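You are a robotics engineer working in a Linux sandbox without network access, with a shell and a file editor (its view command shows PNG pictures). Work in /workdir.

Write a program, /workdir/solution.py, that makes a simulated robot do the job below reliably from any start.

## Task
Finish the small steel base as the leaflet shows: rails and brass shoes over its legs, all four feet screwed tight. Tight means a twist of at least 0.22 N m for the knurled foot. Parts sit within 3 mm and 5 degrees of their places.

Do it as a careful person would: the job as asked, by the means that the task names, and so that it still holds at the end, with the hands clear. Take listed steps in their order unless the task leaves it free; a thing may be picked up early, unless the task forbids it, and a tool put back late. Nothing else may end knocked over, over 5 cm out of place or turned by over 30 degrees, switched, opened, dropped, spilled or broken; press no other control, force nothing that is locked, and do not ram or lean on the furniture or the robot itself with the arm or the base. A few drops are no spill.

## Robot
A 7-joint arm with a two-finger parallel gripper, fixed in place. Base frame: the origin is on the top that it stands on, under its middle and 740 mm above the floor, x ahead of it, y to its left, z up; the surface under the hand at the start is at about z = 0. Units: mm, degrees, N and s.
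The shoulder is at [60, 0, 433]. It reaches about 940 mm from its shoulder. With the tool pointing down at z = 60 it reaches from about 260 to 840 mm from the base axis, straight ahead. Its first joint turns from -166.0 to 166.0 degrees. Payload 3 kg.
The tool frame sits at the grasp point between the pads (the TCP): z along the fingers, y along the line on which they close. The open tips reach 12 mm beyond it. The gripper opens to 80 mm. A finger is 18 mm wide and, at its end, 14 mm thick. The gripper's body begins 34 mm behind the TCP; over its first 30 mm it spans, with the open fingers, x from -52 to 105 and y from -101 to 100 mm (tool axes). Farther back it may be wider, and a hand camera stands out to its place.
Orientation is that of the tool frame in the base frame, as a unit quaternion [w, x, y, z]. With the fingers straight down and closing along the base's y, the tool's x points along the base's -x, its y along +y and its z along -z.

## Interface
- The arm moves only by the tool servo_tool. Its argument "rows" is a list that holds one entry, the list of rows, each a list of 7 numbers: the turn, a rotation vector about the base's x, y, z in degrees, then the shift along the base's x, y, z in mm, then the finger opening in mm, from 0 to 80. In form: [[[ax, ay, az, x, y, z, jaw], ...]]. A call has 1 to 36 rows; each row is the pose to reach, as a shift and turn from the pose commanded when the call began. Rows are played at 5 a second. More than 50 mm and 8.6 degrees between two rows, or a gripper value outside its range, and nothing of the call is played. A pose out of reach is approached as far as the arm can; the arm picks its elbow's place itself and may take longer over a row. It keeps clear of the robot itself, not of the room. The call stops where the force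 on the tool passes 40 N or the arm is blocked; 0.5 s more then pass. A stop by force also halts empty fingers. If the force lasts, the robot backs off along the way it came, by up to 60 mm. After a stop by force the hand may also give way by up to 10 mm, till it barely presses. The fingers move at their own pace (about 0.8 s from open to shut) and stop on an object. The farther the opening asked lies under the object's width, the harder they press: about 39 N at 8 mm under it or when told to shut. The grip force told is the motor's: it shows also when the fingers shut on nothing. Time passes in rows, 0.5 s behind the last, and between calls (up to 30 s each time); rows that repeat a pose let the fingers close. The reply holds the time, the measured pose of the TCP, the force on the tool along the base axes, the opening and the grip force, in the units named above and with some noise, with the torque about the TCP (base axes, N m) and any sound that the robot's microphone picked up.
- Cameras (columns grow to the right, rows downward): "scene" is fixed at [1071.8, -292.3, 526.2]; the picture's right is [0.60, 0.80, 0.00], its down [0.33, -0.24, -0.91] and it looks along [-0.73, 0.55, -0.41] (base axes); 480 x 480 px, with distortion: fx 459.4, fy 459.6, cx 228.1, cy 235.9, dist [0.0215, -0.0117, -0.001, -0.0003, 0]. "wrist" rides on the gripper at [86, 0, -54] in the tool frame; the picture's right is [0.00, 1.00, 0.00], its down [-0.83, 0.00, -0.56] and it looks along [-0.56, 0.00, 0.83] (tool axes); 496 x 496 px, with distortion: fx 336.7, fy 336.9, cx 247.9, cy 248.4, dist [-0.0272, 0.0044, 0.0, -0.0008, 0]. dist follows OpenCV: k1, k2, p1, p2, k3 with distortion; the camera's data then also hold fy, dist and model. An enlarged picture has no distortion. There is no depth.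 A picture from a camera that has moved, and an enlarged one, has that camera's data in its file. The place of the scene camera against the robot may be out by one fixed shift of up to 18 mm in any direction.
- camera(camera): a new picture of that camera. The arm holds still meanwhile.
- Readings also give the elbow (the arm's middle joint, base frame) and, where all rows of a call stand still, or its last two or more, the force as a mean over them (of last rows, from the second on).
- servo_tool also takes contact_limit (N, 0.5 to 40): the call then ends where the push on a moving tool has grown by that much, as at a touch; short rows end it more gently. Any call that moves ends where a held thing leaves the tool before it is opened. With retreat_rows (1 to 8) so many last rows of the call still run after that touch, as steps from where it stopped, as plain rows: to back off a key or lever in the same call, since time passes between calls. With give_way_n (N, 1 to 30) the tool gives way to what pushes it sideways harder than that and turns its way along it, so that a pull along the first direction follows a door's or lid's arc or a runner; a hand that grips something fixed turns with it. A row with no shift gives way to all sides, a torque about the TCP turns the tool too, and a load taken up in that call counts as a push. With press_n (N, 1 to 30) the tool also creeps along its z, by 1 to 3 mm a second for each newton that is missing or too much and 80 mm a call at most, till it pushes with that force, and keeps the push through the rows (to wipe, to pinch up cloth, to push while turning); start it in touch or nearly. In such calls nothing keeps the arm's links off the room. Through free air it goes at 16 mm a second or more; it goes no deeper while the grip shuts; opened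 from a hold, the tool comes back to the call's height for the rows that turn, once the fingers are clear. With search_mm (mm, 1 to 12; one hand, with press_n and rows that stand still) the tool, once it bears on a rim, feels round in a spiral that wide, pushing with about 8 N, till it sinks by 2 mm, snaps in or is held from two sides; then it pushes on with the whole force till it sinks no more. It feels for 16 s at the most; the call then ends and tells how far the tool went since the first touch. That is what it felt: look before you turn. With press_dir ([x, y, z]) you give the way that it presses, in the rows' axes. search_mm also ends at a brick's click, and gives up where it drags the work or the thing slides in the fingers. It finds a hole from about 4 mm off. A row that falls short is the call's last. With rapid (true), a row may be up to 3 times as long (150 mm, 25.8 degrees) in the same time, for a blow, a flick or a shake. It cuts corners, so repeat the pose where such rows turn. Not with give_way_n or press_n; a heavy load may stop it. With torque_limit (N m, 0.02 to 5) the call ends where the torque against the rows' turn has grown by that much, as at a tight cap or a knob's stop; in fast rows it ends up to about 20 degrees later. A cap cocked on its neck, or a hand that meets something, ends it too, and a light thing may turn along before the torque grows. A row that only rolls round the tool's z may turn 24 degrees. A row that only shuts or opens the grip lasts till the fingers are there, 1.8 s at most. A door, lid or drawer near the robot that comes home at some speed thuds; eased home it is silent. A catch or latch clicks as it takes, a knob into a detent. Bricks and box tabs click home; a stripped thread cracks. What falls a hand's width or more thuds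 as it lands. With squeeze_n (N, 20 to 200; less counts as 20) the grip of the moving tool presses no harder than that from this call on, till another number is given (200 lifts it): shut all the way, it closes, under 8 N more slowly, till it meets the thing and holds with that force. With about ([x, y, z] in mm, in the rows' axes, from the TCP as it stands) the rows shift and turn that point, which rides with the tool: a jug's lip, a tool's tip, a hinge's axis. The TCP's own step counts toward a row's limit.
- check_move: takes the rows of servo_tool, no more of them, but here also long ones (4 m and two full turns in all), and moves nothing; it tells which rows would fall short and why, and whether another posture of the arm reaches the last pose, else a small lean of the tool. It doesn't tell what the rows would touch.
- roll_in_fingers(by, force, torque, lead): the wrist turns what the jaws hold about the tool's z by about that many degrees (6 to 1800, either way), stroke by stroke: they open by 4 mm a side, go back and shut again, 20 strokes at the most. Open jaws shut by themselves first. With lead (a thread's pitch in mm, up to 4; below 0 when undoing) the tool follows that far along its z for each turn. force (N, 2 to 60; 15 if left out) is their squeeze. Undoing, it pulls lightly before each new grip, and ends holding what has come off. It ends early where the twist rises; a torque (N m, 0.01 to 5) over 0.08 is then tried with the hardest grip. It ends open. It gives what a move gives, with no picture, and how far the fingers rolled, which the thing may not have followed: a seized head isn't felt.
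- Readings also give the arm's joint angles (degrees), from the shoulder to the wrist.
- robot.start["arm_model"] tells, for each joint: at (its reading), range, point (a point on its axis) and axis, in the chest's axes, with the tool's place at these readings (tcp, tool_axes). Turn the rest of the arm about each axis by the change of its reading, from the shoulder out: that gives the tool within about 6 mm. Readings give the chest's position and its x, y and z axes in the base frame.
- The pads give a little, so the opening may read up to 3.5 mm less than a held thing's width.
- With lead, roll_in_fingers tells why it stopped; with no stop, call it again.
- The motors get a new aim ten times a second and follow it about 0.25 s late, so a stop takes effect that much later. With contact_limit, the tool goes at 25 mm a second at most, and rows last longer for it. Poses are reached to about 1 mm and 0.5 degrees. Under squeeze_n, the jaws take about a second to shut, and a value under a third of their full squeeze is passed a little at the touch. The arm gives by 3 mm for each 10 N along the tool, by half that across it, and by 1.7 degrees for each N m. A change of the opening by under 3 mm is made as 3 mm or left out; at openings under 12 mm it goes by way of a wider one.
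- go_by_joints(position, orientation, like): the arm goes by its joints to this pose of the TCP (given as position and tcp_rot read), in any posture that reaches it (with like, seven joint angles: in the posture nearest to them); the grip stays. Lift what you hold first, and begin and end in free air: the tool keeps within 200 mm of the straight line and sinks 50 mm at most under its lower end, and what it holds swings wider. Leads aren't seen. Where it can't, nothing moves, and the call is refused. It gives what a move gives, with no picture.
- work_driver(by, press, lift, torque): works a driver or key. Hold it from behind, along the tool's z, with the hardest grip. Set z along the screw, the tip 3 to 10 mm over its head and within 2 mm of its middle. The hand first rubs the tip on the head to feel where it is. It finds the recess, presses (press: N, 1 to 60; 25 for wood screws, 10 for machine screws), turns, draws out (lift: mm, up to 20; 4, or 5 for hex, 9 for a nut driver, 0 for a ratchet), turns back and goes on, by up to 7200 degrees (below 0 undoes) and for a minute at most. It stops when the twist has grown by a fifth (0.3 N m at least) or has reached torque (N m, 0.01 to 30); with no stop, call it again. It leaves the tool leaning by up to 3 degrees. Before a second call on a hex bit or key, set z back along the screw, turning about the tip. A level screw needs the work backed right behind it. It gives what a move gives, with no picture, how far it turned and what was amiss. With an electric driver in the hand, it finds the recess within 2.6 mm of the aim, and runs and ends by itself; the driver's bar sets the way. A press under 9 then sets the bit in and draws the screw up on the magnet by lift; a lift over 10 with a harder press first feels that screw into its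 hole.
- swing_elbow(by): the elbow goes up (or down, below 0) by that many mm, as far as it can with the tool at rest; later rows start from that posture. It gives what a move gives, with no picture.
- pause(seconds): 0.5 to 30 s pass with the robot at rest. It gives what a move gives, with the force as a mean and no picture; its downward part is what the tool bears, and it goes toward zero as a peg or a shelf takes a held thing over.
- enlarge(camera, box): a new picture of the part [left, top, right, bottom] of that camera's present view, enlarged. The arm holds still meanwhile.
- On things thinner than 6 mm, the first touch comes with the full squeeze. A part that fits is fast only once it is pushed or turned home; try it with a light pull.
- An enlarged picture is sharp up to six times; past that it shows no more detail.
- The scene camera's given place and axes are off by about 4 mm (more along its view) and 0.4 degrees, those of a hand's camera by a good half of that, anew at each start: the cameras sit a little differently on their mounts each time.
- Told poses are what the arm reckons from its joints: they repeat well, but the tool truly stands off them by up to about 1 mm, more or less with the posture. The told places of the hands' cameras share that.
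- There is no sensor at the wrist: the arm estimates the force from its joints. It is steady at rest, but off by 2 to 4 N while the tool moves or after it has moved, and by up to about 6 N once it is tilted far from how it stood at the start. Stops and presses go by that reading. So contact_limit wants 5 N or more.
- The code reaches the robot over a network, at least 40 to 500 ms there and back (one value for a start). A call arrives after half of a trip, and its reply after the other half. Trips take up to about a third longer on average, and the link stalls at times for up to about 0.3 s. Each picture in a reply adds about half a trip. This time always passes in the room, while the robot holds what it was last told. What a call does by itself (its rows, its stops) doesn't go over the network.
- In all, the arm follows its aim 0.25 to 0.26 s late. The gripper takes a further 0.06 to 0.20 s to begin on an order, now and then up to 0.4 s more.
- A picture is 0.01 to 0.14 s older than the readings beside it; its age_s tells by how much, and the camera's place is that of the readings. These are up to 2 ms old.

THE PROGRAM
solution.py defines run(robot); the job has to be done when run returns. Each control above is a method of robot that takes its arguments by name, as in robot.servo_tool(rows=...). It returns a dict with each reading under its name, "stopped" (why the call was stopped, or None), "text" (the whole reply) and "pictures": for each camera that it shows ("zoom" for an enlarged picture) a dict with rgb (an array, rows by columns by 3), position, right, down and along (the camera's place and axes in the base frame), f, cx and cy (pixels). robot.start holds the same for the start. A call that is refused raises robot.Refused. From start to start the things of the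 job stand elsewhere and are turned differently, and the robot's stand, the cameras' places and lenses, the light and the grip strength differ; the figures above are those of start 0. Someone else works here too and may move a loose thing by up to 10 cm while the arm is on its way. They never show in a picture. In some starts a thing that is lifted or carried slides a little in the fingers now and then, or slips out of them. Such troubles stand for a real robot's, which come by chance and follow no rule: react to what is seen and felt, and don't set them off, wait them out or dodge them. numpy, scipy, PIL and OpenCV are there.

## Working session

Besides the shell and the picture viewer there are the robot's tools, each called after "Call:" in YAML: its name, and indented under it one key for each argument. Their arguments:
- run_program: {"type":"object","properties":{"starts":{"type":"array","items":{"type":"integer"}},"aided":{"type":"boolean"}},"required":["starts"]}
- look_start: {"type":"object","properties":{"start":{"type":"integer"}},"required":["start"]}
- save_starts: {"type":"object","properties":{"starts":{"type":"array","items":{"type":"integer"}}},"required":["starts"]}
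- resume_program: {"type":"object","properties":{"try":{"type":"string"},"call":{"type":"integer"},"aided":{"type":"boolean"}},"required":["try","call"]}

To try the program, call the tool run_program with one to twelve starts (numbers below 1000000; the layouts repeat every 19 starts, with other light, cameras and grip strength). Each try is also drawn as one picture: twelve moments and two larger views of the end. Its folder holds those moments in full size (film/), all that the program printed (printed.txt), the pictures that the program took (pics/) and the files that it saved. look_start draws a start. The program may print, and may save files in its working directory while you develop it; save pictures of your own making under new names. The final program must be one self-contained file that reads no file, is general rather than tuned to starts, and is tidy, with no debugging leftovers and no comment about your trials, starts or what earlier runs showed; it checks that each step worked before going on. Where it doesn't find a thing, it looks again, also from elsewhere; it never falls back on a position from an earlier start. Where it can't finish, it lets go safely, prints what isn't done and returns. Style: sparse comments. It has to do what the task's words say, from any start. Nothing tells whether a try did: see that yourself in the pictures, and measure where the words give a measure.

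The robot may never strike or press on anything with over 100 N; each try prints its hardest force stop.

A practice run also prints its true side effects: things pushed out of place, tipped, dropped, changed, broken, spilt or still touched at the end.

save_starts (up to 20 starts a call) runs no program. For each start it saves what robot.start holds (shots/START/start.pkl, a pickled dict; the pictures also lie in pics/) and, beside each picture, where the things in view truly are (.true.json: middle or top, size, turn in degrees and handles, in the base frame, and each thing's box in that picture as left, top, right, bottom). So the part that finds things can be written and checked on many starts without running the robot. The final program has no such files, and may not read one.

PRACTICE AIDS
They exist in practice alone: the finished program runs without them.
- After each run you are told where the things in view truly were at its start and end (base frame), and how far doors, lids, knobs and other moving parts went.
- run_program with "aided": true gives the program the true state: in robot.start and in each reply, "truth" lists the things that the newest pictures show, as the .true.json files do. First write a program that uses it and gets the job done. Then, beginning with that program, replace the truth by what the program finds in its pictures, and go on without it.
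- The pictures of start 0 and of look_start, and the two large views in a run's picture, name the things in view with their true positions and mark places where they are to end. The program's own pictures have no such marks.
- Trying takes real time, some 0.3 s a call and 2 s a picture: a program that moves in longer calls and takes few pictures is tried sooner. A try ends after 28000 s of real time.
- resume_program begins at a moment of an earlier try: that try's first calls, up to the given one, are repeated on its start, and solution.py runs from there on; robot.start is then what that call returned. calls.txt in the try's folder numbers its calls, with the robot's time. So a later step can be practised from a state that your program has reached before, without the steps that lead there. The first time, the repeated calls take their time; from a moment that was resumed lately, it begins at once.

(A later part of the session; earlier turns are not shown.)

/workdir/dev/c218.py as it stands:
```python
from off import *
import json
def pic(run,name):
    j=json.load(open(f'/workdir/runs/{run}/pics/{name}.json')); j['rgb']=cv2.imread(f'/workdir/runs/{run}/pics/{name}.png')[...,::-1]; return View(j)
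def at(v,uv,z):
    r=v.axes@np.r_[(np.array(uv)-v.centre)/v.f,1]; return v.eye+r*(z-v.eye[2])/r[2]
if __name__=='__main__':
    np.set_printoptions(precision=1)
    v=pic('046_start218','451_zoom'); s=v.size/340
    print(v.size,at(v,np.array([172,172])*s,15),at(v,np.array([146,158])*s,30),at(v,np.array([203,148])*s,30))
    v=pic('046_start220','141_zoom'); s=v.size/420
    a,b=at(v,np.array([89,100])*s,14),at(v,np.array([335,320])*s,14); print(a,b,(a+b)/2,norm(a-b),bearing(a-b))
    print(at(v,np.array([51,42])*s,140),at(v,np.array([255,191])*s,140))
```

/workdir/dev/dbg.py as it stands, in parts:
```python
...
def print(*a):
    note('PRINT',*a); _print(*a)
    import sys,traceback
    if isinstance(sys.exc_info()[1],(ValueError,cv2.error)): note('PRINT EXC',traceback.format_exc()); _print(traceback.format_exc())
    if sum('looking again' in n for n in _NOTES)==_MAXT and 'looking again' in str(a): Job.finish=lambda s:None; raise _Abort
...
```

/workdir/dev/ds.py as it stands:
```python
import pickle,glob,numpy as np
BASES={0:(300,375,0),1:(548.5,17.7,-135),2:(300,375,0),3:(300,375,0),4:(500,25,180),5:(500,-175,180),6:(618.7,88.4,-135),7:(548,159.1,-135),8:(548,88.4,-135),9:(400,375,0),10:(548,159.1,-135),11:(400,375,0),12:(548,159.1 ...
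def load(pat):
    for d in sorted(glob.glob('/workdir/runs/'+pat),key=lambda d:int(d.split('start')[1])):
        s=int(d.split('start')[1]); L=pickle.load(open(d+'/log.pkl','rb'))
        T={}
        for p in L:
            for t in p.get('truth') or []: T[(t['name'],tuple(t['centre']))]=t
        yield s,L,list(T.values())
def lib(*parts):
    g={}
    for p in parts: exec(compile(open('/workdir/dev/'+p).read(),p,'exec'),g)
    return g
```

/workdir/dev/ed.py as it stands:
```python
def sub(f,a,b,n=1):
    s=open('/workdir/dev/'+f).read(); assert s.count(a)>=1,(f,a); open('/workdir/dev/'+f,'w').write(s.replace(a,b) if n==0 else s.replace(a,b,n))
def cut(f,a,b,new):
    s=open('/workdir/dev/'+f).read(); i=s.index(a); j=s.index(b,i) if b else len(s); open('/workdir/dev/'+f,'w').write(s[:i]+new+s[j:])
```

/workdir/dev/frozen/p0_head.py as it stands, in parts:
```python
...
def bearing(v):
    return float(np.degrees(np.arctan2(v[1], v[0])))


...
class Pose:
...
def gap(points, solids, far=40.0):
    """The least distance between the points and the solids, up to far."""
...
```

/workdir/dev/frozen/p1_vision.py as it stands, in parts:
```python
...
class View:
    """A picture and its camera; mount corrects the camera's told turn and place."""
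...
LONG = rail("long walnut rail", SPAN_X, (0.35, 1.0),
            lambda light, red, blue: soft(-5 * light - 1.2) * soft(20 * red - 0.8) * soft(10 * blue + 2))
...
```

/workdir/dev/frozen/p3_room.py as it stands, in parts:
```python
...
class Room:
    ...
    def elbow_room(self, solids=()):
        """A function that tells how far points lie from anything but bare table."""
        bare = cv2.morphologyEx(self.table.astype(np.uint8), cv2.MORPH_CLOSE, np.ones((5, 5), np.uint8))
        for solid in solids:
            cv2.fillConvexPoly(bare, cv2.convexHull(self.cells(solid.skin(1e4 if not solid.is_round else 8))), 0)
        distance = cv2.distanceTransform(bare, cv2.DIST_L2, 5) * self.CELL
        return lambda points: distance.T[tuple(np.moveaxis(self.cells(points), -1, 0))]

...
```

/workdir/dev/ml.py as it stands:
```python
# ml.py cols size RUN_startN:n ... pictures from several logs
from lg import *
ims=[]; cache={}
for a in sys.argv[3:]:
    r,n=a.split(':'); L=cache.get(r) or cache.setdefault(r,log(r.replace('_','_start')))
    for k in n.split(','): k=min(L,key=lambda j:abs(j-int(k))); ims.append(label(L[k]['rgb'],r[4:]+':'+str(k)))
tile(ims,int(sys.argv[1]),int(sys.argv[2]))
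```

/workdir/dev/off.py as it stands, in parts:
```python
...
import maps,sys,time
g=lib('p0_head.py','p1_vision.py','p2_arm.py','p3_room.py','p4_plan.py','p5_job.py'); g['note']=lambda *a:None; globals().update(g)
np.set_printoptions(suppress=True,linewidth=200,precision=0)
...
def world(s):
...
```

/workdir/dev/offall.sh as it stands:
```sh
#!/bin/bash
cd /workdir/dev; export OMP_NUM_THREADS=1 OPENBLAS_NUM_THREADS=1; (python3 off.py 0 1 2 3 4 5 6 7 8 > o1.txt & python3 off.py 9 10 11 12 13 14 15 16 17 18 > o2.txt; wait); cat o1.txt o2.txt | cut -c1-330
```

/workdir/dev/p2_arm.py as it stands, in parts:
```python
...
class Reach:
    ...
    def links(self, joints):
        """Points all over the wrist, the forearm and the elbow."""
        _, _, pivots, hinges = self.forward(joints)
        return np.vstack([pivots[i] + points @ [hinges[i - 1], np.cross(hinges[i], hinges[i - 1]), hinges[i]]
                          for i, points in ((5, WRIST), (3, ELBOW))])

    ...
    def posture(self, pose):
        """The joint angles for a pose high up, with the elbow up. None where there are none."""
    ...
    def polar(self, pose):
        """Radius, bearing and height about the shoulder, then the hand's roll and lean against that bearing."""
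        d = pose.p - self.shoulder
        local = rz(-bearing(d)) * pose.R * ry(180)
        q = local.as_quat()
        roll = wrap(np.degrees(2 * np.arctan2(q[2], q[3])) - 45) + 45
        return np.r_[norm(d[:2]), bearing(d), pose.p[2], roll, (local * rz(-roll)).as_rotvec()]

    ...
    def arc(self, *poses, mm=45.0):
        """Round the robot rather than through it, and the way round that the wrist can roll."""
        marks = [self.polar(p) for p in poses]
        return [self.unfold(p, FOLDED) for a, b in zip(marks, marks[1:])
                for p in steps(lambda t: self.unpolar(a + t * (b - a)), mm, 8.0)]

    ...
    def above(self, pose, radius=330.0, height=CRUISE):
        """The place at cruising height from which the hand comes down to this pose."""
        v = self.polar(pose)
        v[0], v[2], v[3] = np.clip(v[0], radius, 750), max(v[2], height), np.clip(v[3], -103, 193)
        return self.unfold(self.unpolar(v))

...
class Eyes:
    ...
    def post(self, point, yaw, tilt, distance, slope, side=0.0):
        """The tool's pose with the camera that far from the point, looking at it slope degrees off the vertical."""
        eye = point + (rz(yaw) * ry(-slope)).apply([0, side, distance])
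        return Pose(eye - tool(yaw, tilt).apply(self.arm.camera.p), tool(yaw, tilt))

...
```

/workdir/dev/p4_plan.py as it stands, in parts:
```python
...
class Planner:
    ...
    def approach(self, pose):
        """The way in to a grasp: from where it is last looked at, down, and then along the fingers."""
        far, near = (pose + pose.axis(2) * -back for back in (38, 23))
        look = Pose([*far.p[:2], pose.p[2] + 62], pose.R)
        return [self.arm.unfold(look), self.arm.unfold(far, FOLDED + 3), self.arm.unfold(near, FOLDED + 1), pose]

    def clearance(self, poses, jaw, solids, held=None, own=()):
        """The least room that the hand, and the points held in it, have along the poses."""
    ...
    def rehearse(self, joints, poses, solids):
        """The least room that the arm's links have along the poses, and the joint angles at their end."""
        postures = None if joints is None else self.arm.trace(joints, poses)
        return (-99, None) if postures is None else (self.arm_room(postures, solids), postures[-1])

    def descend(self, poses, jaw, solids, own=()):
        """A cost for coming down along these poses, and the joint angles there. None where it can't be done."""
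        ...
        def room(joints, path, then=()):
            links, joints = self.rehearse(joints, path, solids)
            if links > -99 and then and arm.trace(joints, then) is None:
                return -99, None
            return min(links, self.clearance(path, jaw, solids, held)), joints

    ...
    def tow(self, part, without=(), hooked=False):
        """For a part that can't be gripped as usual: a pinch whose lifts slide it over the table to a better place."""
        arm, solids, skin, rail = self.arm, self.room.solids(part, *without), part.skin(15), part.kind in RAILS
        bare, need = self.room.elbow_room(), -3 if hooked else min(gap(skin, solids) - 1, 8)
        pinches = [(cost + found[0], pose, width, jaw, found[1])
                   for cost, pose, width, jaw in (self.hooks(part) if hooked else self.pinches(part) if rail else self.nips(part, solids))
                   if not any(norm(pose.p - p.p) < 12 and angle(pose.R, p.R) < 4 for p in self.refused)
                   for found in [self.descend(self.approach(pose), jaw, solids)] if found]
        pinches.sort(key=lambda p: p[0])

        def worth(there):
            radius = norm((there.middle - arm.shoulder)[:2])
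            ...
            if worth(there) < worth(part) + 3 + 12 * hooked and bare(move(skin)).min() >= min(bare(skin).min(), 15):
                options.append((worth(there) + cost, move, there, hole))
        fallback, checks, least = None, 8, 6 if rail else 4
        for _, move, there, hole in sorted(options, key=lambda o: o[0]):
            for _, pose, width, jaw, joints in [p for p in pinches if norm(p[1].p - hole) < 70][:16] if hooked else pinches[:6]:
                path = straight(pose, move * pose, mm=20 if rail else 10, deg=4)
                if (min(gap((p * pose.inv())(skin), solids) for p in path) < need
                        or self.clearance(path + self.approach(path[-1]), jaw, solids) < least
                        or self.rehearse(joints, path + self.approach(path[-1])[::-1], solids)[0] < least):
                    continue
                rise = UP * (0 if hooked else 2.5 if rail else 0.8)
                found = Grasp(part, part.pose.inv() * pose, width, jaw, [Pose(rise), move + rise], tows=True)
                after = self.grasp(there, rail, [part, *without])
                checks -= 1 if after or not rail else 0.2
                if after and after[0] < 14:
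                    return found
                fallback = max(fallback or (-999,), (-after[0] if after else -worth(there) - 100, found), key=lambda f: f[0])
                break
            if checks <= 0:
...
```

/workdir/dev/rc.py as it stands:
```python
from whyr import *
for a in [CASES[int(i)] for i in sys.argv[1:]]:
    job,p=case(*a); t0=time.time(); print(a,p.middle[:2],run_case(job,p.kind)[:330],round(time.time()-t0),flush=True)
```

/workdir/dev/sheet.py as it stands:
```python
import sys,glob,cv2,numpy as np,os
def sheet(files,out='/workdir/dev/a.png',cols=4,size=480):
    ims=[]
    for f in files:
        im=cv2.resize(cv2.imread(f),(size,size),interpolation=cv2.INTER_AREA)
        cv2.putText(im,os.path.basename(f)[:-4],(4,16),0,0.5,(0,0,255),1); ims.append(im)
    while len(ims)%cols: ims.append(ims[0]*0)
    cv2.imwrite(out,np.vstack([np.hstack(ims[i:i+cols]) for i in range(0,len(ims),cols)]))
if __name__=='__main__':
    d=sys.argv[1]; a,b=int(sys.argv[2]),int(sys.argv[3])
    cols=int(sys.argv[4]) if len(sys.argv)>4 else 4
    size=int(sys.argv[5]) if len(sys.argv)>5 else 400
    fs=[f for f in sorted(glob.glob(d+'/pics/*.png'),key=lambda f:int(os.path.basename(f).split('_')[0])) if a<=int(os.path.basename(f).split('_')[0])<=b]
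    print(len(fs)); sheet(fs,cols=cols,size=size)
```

View /workdir/runs/049_start11/film.png

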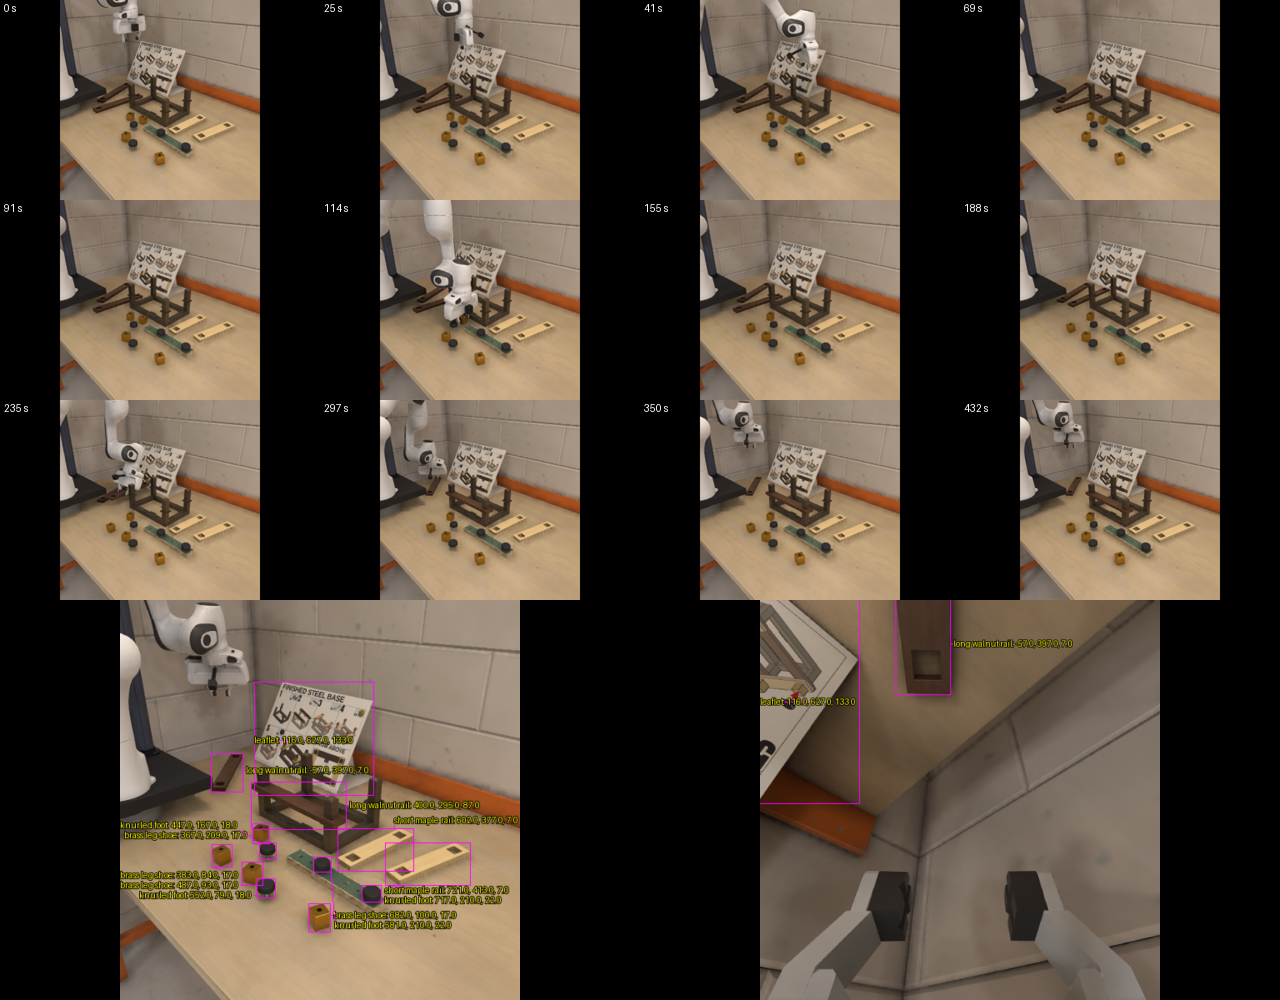

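```bash
cd /workdir/dev; cat > st11.py <<'E'
from off import *
job=world(11); room=job.room; arm=job.arm; pl=job.planner; room.loose=[]; room.filled={(LONG,0)}
T=Pose([-161.6,462,249.7],Rot.from_quat([0.919,-0.381,-0.096,-0.04])); arm.goal=arm.at=T; arm.joints=np.array([105.4,8.8,10.1,142.5,7.9,17.7,-27.0])
solids=room.solids(); print(arm.polar(T))
pt=room.base([0,-130,0]); pose=job.eyes.post(pt,bearing(pt-arm.shoulder)+180,34,780,0)
for z in (305,375):
  for r in (330,430,520):
    st,en=arm.above(T,r,z),arm.above(pose,r,z); up=arm.arc(T,st); l,j=pl.rehearse(arm.joints,up,solids); there=arm.posture(en)
    sw=np.linspace(j,there,12)
    print(z,r,round(l),round(pl.clearance(up,80,solids)),'swing links',[round(min(gap(arm.links(q),[s],99) for q in sw)) for s in room.fixed],'hand',[round(pl.clearance(list(map(arm.place,sw)),80,[s])) for s in room.fixed],j,there)
print([round(gap(arm.links(arm.joints),[s],99)) for s in room.fixed])
E
python3 st11.py; python3 ml.py 4 420 049_11:78,84,86,91,118,120 ; sed -n 78,83p ../runs/049_start11/spy.txt | cut -c1-260
```

```text
[512. 116. 250.  19.   0.  -0.   0.]
305 330 -24 30 swing links [99, 99, -24, 99, 99, 99, 99, 99] hand [30, 30, 30, 30, 30, 30, 30, 30] [105.   1.  10. 142.   8.  26. -27.] [  36.  -39.    0.  107.    0.   78. -180.]
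305 430 -24 30 swing links [99, 99, -24, 99, 99, 99, 99, 99] hand [30, 30, 30, 30, 30, 30, 30, 30] [105.   1.  10. 142.   8.  26. -27.] [  36.  -31.    0.  102.    0.   75. -180.]
305 520 -18 30 swing links [99, 99, -18, 99, 99, 99, 99, 99] hand [30, 30, 30, 30, 30, 30, 30, 30] [105.   2.  10. 140.   8.  26. -26.] [  36.  -17.    0.   90.    0.   73. -180.]
375 330 -27 30 swing links [99, 99, -26, 99, 99, 99, 99, 99] hand [30, 30, 30, 30, 30, 30, 30, 30] [105.  -7.  10. 139.   9.  37. -26.] [  36.  -39.    0.  107.    0.   78. -180.]
375 430 -27 30 swing links [99, 99, -26, 99, 99, 99, 99, 99] hand [30, 30, 30, 30, 30, 30, 30, 30] [105.  -7.  10. 139.   9.  37. -26.] [  36.  -31.    0.  102.    0.   75. -180.]
375 520 -26 30 swing links [99, 99, -24, 99, 99, 99, 99, 99] hand [30, 30, 30, 30, 30, 30, 30, 30] [105.  -6.  10. 137.   8.  37. -26.] [  36.  -17.    0.   90.    0.   73. -180.]
[99, 99, -1, 99, 99, 99, 99, 99]
78 servo_tool {'contact_limit': 7} rows=27 | t: 170.4 ; position: [144.2, 399.5, 16.5] ; tcp_rot: [0.001, -0.68, 0.733, 0.001] ; wrist_force: [-2.1, -0.3, -0.7] ; moment: [-0.02, -0.17, 0.07] ; opening: 80.0 ; finger_force: 0.1 ; joint angles: [77.9, 41.9, -0.
79 servo_tool {'contact_limit': 14} rows=23 | t: 176.7 ; position: [97.1, 489.8, 16.1] ; tcp_rot: [0.0, 0.744, -0.668, 0.001] ; wrist_force: [-3.3, -1.5, -1.0] ; moment: [0.1, -0.22, -0.09] ; opening: 80.0 ; finger_force: 0.0 ; joint angles: [84.2, 45.2, 0.6, 
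80 servo_tool {} rows=4 | t: 178.4 ; position: [97.2, 489.8, 16.1] ; tcp_rot: [0.0, 0.743, -0.669, 0.001] ; wrist_force: [-3.2, -1.4, -1.0] ; mean force: [-3.27, -1.39, -1.1] ; moment: [0.09, -0.21, -0.09] ; opening: 80.0 ; finger_force: 0.1 ; joint angles: [8
81 servo_tool {} rows=6 | t: 180.4 ; position: [96.9, 489.4, 78.4] ; tcp_rot: [0.0, 0.743, -0.669, 0.001] ; wrist_force: [-2.3, -1.2, 0.4] ; moment: [0.02, 0.0, 0.06] ; opening: 80.0 ; finger_force: 0.1 ; joint angles: [83.2, 34.6, 1.6, 134.1, -5.4, 11.3, -6.2
82 servo_tool {} rows=8 | t: 182.9 ; position: [97.3, 489.8, 304.8] ; tcp_rot: [-0.001, 0.743, -0.669, 0.001] ; wrist_force: [-1.9, -0.6, -0.5] ; moment: [0.07, -0.1, 0.07] ; opening: 80.0 ; finger_force: 0.0 ; joint angles: [78.1, 1.2, 7.5, 137.8, -0.4, 41.1,
83 go_by_joints {'position': [365.3094554693936, 221.46649768716827, 686.6672948441505], 'like': [35.985362036183936, -49.922180934106414, 0.0, 135.80638571347407, 0.0, 60.1158319941767, -179.93392888090943], 'orientation': [0.09008091646580714, -0.90978306798
```

View /workdir/dev/a.png

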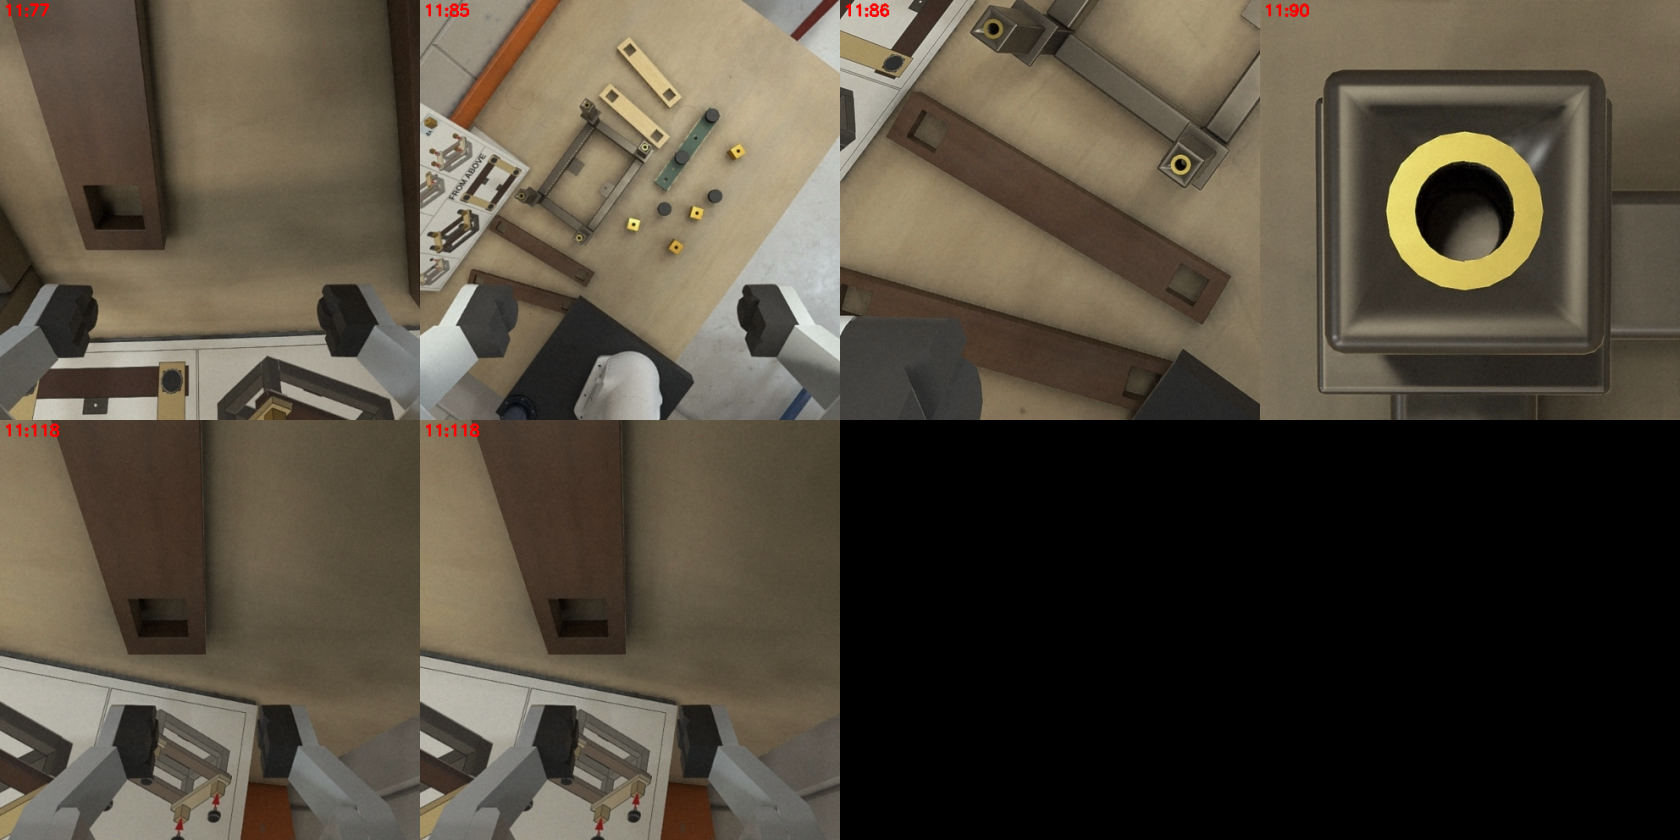

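```bash
cd /workdir/dev; python3 - <<'E'
from ed import *
sub('p4_plan.py',"bare, need = self.room.elbow_room(), -3 if hooked else min(gap(skin, solids) - 1, 8)","bare, need = self.room.elbow_room(), min(gap(skin, solids) - 1 - 3 * hooked, 8)")
sub('p4_plan.py',"""                        or self.rehearse(joints, path + self.approach(path[-1])[::-1], solids)[0] < least):
""","""                        or self.rehearse(joints, path + self.approach(path[-1])[::-1], solids)[0] < least
                        or not self.descend(self.approach(path[-1]), jaw, solids)):
""")
from sheet import sheet
sheet([f'/workdir/shots/{s}/pics/000_scene.png' for s in (11,0,15)]+['/workdir/runs/046_start220/pics/066_wrist.png'],cols=2,size=720)
E
ls /workdir/shots/11/pics
```

```text
000_scene.json
000_scene.png
000_scene.true.json
000_wrist.json
000_wrist.png
000_wrist.true.json
```

View /workdir/dev/a.png

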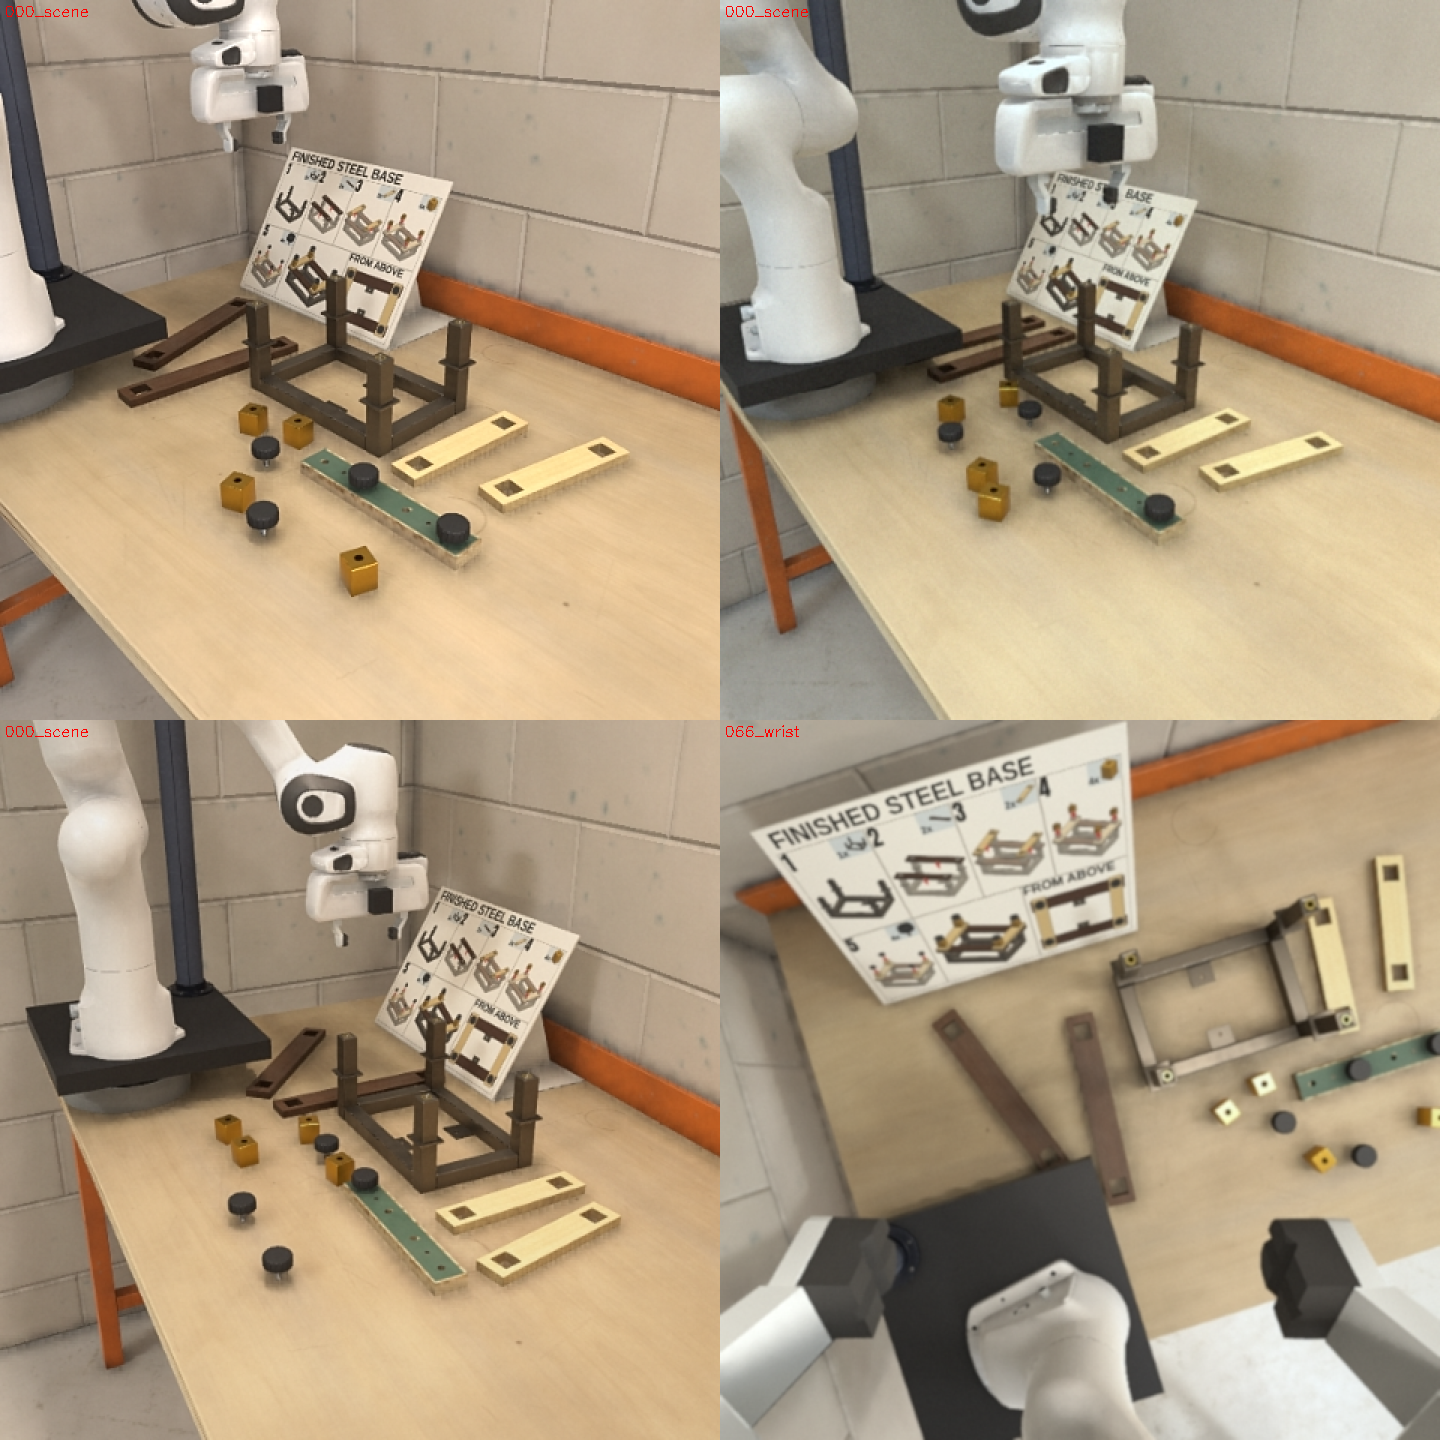

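```bash
cd /workdir/dev; cat > wall.py <<'E'
from c218 import *
def ray(s,uv):
    j=json.load(open(f'/workdir/shots/{s}/pics/000_scene.json')); j['rgb']=np.zeros((480,480,3)); v=View(j)
    r=v.axes@np.r_[(np.array(uv)/1.5-v.centre)/v.f,1]; b=np.r_[BASES[s][:2],0]; return v.eye-b,r
for s,uv in ((11,(268,10)),(0,(1022-720,45)),(15,(412,740-720))):
    e,r=ray(s,uv); print(s,[(e+r*(y-e[1])/r[1]).round() for y in (375,400,430)])
v=pic('046_start220','066_wrist'); print(at(v,np.array([60,250])*496/720,0)-[400,375,0],at(v,np.array([125,440])*496/720,0)-[400,375,0])
E
python3 wall.py; export OMP_NUM_THREADS=1; (timeout 500 python3 rc.py 0 1 4 6 & timeout 500 python3 rc.py 5 7 8; wait)
```

```text
11 [array([-678.,  375.,  519.]), array([-710.,  400.,  518.]), array([-748.,  430.,  517.])]
0 [array([-787.,  375.,  526.]), array([-825.,  400.,  526.]), array([-870.,  430.,  526.])]
15 [array([-766.,  375.,  514.]), array([-812.,  400.,  510.]), array([-867.,  430.,  506.])]
[-640.  260.    0.] [-632.  -59.    0.]
(11, 0, 0, 0, [37, 54], -2) [219. 325.] HOOK t24 sp167 [-80  28] 32 lo/t10 13
(11, 1, 0, 1, [51.0, 36.0], -1) [653. 413.] TOW t0 sp109 [ 12 -28] 0 sh/t10 11
(11, 0, 0, 0, [36.0, 91.0], 9) [218. 362.] HOOK t12 sp242 [-42   3] 18 lo/t10 9
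(13, 0, 0, -1, [-6.0, -46.0], 11) [ 719. -191.] lo/t10L MOVE0 [ 719 -191]>[ 769 -141] lo/t10 TOW t18 sp33 [-105   34] -12 lo/t10 6
(0, 0, 0, -1, [22.0, -41.0], -13) [112. 293.] lo/t10L HOOK t12 sp233 [-20  33] 10 [122s] lo/t10L [38s] 163
(4, 1, 0, 0, [14.0, 41.0], -5) [326.  -2.] HOOK t24 sp100 [ 11 -50] 8 [19s] HOOK t0 sp112 [  5 -80] 0 sh/t0L 30
(0, 0, 0, 0, [49.0, -63.0], 3) [139. 271.] HOOK t0 sp88 [-86  78] 25 lo/t30L 10
```

```bash
cd /workdir/dev; timeout 570 ./offall.sh > off_after.txt; wc -l off_after.txt; diff <(sed 's/ \[[0-9]*s\]//g' off_before2.txt | cut -c1-300) <(cat o1.txt o2.txt | sed 's/ \[[0-9]*s\]//g' | cut -c1-300); grep -c "FAIL\|LOOP" off_after.txt
```

```text
19 off_after.txt
1,19c1,19
< 0 (300, 375, 0) 0/44 0/34 0/33 none 4/23 0/45 0/21 0/8
< 1 (548.5, 17.7, -135) 0/15 0/30 0/23 0/63 0/24 0/43 0/20 0/20
< 2 (300, 375, 0) 2/24 0/49 0/26 0/9 0/41 0/21 0/18 1/14
< 3 (300, 375, 0) 0/43 0/39 0/11 1/16 0/42 0/24 8/27 none
< 4 (500, 25, 180) 5/26 0/36 0/31 none 0/20 6/24 0/38 0/14
< 5 (500, -175, 180) 0/16 0/31 0/26 none 4/25 0/17 0/57 0/13
< 6 (618.7, 88.4, -135) 0/11 0/27 0/34 0/47 0/30 0/37 0/14 9/22
< 7 (548, 159.1, -135) 0/25 0/16 0/30 none 0/28 0/20 0/29 none
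< 8 (548, 88.4, -135) 0/19 0/30 0/26 none 0/23 0/14 0/30 0/18
< 9 (400, 375, 0) 0/45 0/16 0/38 none 0/17 0/43 0/15 0/21
< 10 (548, 159.1, -135) 0/18 0/18 0/42 0/38 0/21 0/22 0/35 7/51s
< 11 (400, 375, 0) 0/44 0/28 0/36 0/11 0/43 0/16 0/21 0/11
< 12 (548, 159.1, -135) 0/18 0/36 0/49 none 0/26 0/28 0/26 0/35
< 13 (500, -175, 180) 0/20 0/39 0/12 none 4/26 0/14 0/42 none
< 14 (548, 159.1, -135) 0/15 0/31 none 0/26 0/24 0/36 0/16
< 15 (400, 375, 0) 0/32 0/10 0/39 0/8 0/45 0/22 0/35 0/10
< 16 (300.5, -406.6, 135) 0/29 4/43 0/31 none 0/23 0/42 0/31 none
< 17 (618.7, 88.4, -135) 0/20 0/33 0/33 none 0/35 0/24 0/17 none
< 18 (548, 159.1, -135) 0/18 0/28 none 0/33 0/26 0/24 0/31
---
> 0 br/t0 MOVE0 [246 240]>[596  90] fo/t0 MOVE0 [325 226]>[550  26] lo/t10L lo/t0L MOVE0 [ 90 334]>[-35 359] lo/t10 sh/t10 sh/t10 br/t0 br/t0 br/t0 br/t7 fo/t0 fo/t0 fo/t7 fo/t0
> 1 lo/t10 lo/t10 sh/t10 sh/t40L MOVE0 [ 442 -171]>[ 517 -271] sh/t10 br/t0 br/t0 br/t0 br/t7 fo/t0 fo/t0 fo/t24 fo/t15
> 2 br/t0 MOVE0 [308 220]>[383  95] lo/t10L lo/t0L MOVE0 [ 84 333]>[  9 358] lo/t10 sh/t10 sh/t10 MOVE0 [502 473]>[527 498] sh/t20 seat12 br/t0 br/t7 br/t15 br/t0j9 fo/t0 fo/t0 fo/t0 fo/t24
> 3 fo/t42 MOVE0 [179 225]>[404  25] lo/t40L lo/t10L sh/t10 sh/t10 br/t0 br/t0 br/t0 br/t7 fo/t0 fo/t0 fo/t0 fo/t0
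> 4 br/t7 MOVE0 [567 165]>[667 340] br/t0 MOVE0 [508 173]>[508 348] lo/t10 lo/t10 sh/t10 MOVE0 [ 242 -107]>[ 317 -207] sh/t10 sh/t20 MOVE0 [312 -43]>[ 362 -168] sh/t0 br/t0 br/t0 br/t0 br/t0 fo/t0 fo/t0 fo/t0 fo/t0
> 5 br/t0 MOVE0 [507 -32]>[582 143] fo/t15 MOVE0 [612 -38]>[712 137] lo/t10 lo/t10 sh/t10 sh/t0 br/t0 br/t0 br/t24 br/t0 fo/t0 fo/t0 fo/t0 fo/t24
> 6 fo/t0 MOVE0 [557 221]>[332 246] lo/t10 TOW t18 sp33 [-145   39] 0 lo/t10 sh/t10 TOW t0 sp237 [ -28 -106] 0 sh/t10 br/t0 br/t0 br/t0 br/t7 fo/t0 fo/t0 fo/t7 fo/t33
> 7 br/t0 MOVE0 [490 298]>[490 473] br/t7 MOVE0 [443 250]>[293 300] fo/t15 MOVE108 [351  76]>[ 451 -249] lo/t10 TOW t36 sp21 [-146  -34] -12 lo/t10 sh/t10 sh/t10 MOVE0 [468 -58]>[ 568 -108] sh/t10 br/t0 br/t0 br/t0 br/t15 fo/t0 fo/t0 fo/t15 fo/t49
> 8 br/t0 MOVE0 [500 249]>[400 349] br/t0 MOVE0 [459 212]>[309 312] br/t24 MOVE0 [553 286]>[428 436] fo/t0 MOVE0 [414 168]>[489 518] lo/t10 lo/t10 sh/t10 TOW t10 sp84 [  51 -141] 0 sh/t10 br/t0 br/t0 br/t0 br/t15 fo/t0 fo/t0 fo/t0 fo/t7
> 9 br/t0 MOVE0 [392 226]>[392  76] br/t0 MOVE0 [315 217]>[565  42] lo/t40L lo/t10 MOVE0 [195 350]>[170 350] lo/t30 sh/t10 sh/t10 MOVE0 [622 445]>[622 420] sh/t0 br/t0 br/t0 br/t0 br/t0 fo/t0 fo/t0 fo/t0 fo/t0
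> 10 fo/t0 MOVE0 [418 232]>[268 282] lo/t10 lo/t10 MOVE0 [739 430]>[614 455] lo/t10 sh/t10 br/t0 br/t0 br/t0 br/t24 fo/t0 fo/t0 fo/t7 fo/t7
> 11 br/t0 MOVE0 [433 234]>[383  84] lo/t30L lo/t10L MOVE0 [182 271]>[ 57 346] lo/t10 sh/t10 sh/t0 br/t0 br/t0 br/t0 br/t15 fo/t0 fo/t0 fo/t0 fo/t0
> 12 br/t0 MOVE0 [486 302]>[411 427] lo/t10 TOW t10 sp22 [-110   10] 25 lo/t10 sh/t10 sh/t10 MOVE0 [456 -43]>[ 556 -118] sh/t10 br/t0 br/t0 br/t0 br/t0 fo/t0 fo/t0 fo/t33 fo/t7
> 13 fo/t24L MOVE96 [293 -61]>[468 164] lo/t30 TOW t18 sp33 [-105   34] -12 lo/t10 sh/t10 sh/t10 MOVE0 [ 290 -262]>[ 265 -287] sh/t0 br/t0 br/t0 br/t7 br/t7 MOVE0 [472 -15]>[572  10] br/t7 fo/t0 fo/t0 fo/t33 fo/t49
> 14 fo/t0 MOVE0 [352 196]>[252 346] lo/t10 TOW t18 sp38 [-143   46] 12 lo/t10 sh/t10 sh/t40L MOVE0 [429 -23]>[579 -98] sh/t10 br/t0 br/t7 br/t33L MOVE0 [165 119]>[340 369] br/t0 br/t7 MOVE0 [471 310]>[421 285] br/t24 fo/t0 fo/t0 fo/t0 fo/t7
> 15 br/t0 MOVE0 [453 200]>[428 125] lo/t10L MOVE0 [ 32 290]>[  7 340] lo/t30 lo/t10 MOVE0 [212 350]>[162 350] lo/t30 sh/t10 sh/t10 br/t0 br/t0 br/t0 br/t7 fo/t0 fo/t0 fo/t0 fo/t0
> 16 br/t0 MOVE0 [ 460 -343]>[ 560 -218] lo/t10 lo/t10 MOVE0 [ 638 -582]>[ 663 -407] lo/t10 sh/t0 sh/t10 br/t0 br/t0 br/t0 br/t33 fo/t0 fo/t7 fo/t24 fo/t15 MOVE96 [ 302 -104]>[ 377 -104] fo/t49
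> 17 br/t0 MOVE0 [512 186]>[462 361] lo/t10 TOW t18 sp27 [-147   31] 0 lo/t10 sh/t10 TOW t10 sp271 [  31 -147] 0 sh/t10 br/t0 br/t0 br/t0 br/t0 fo/t0 fo/t0 fo/t24 fo/t0 MOVE96 [321  96]>[321 221] fo/t42
> 18 br/t7 MOVE0 [507 333]>[457 383] lo/t10 TOW t36 sp17 [-90 -63] 0 lo/t10 sh/t10 TOW t24 sp255 [  59 -138] 25 sh/t10 br/t0 br/t0 br/t33 br/t7 MOVE0 [421 264]>[471 339] br/t24 fo/t0 fo/t0 fo/t0 fo/t42
0
```

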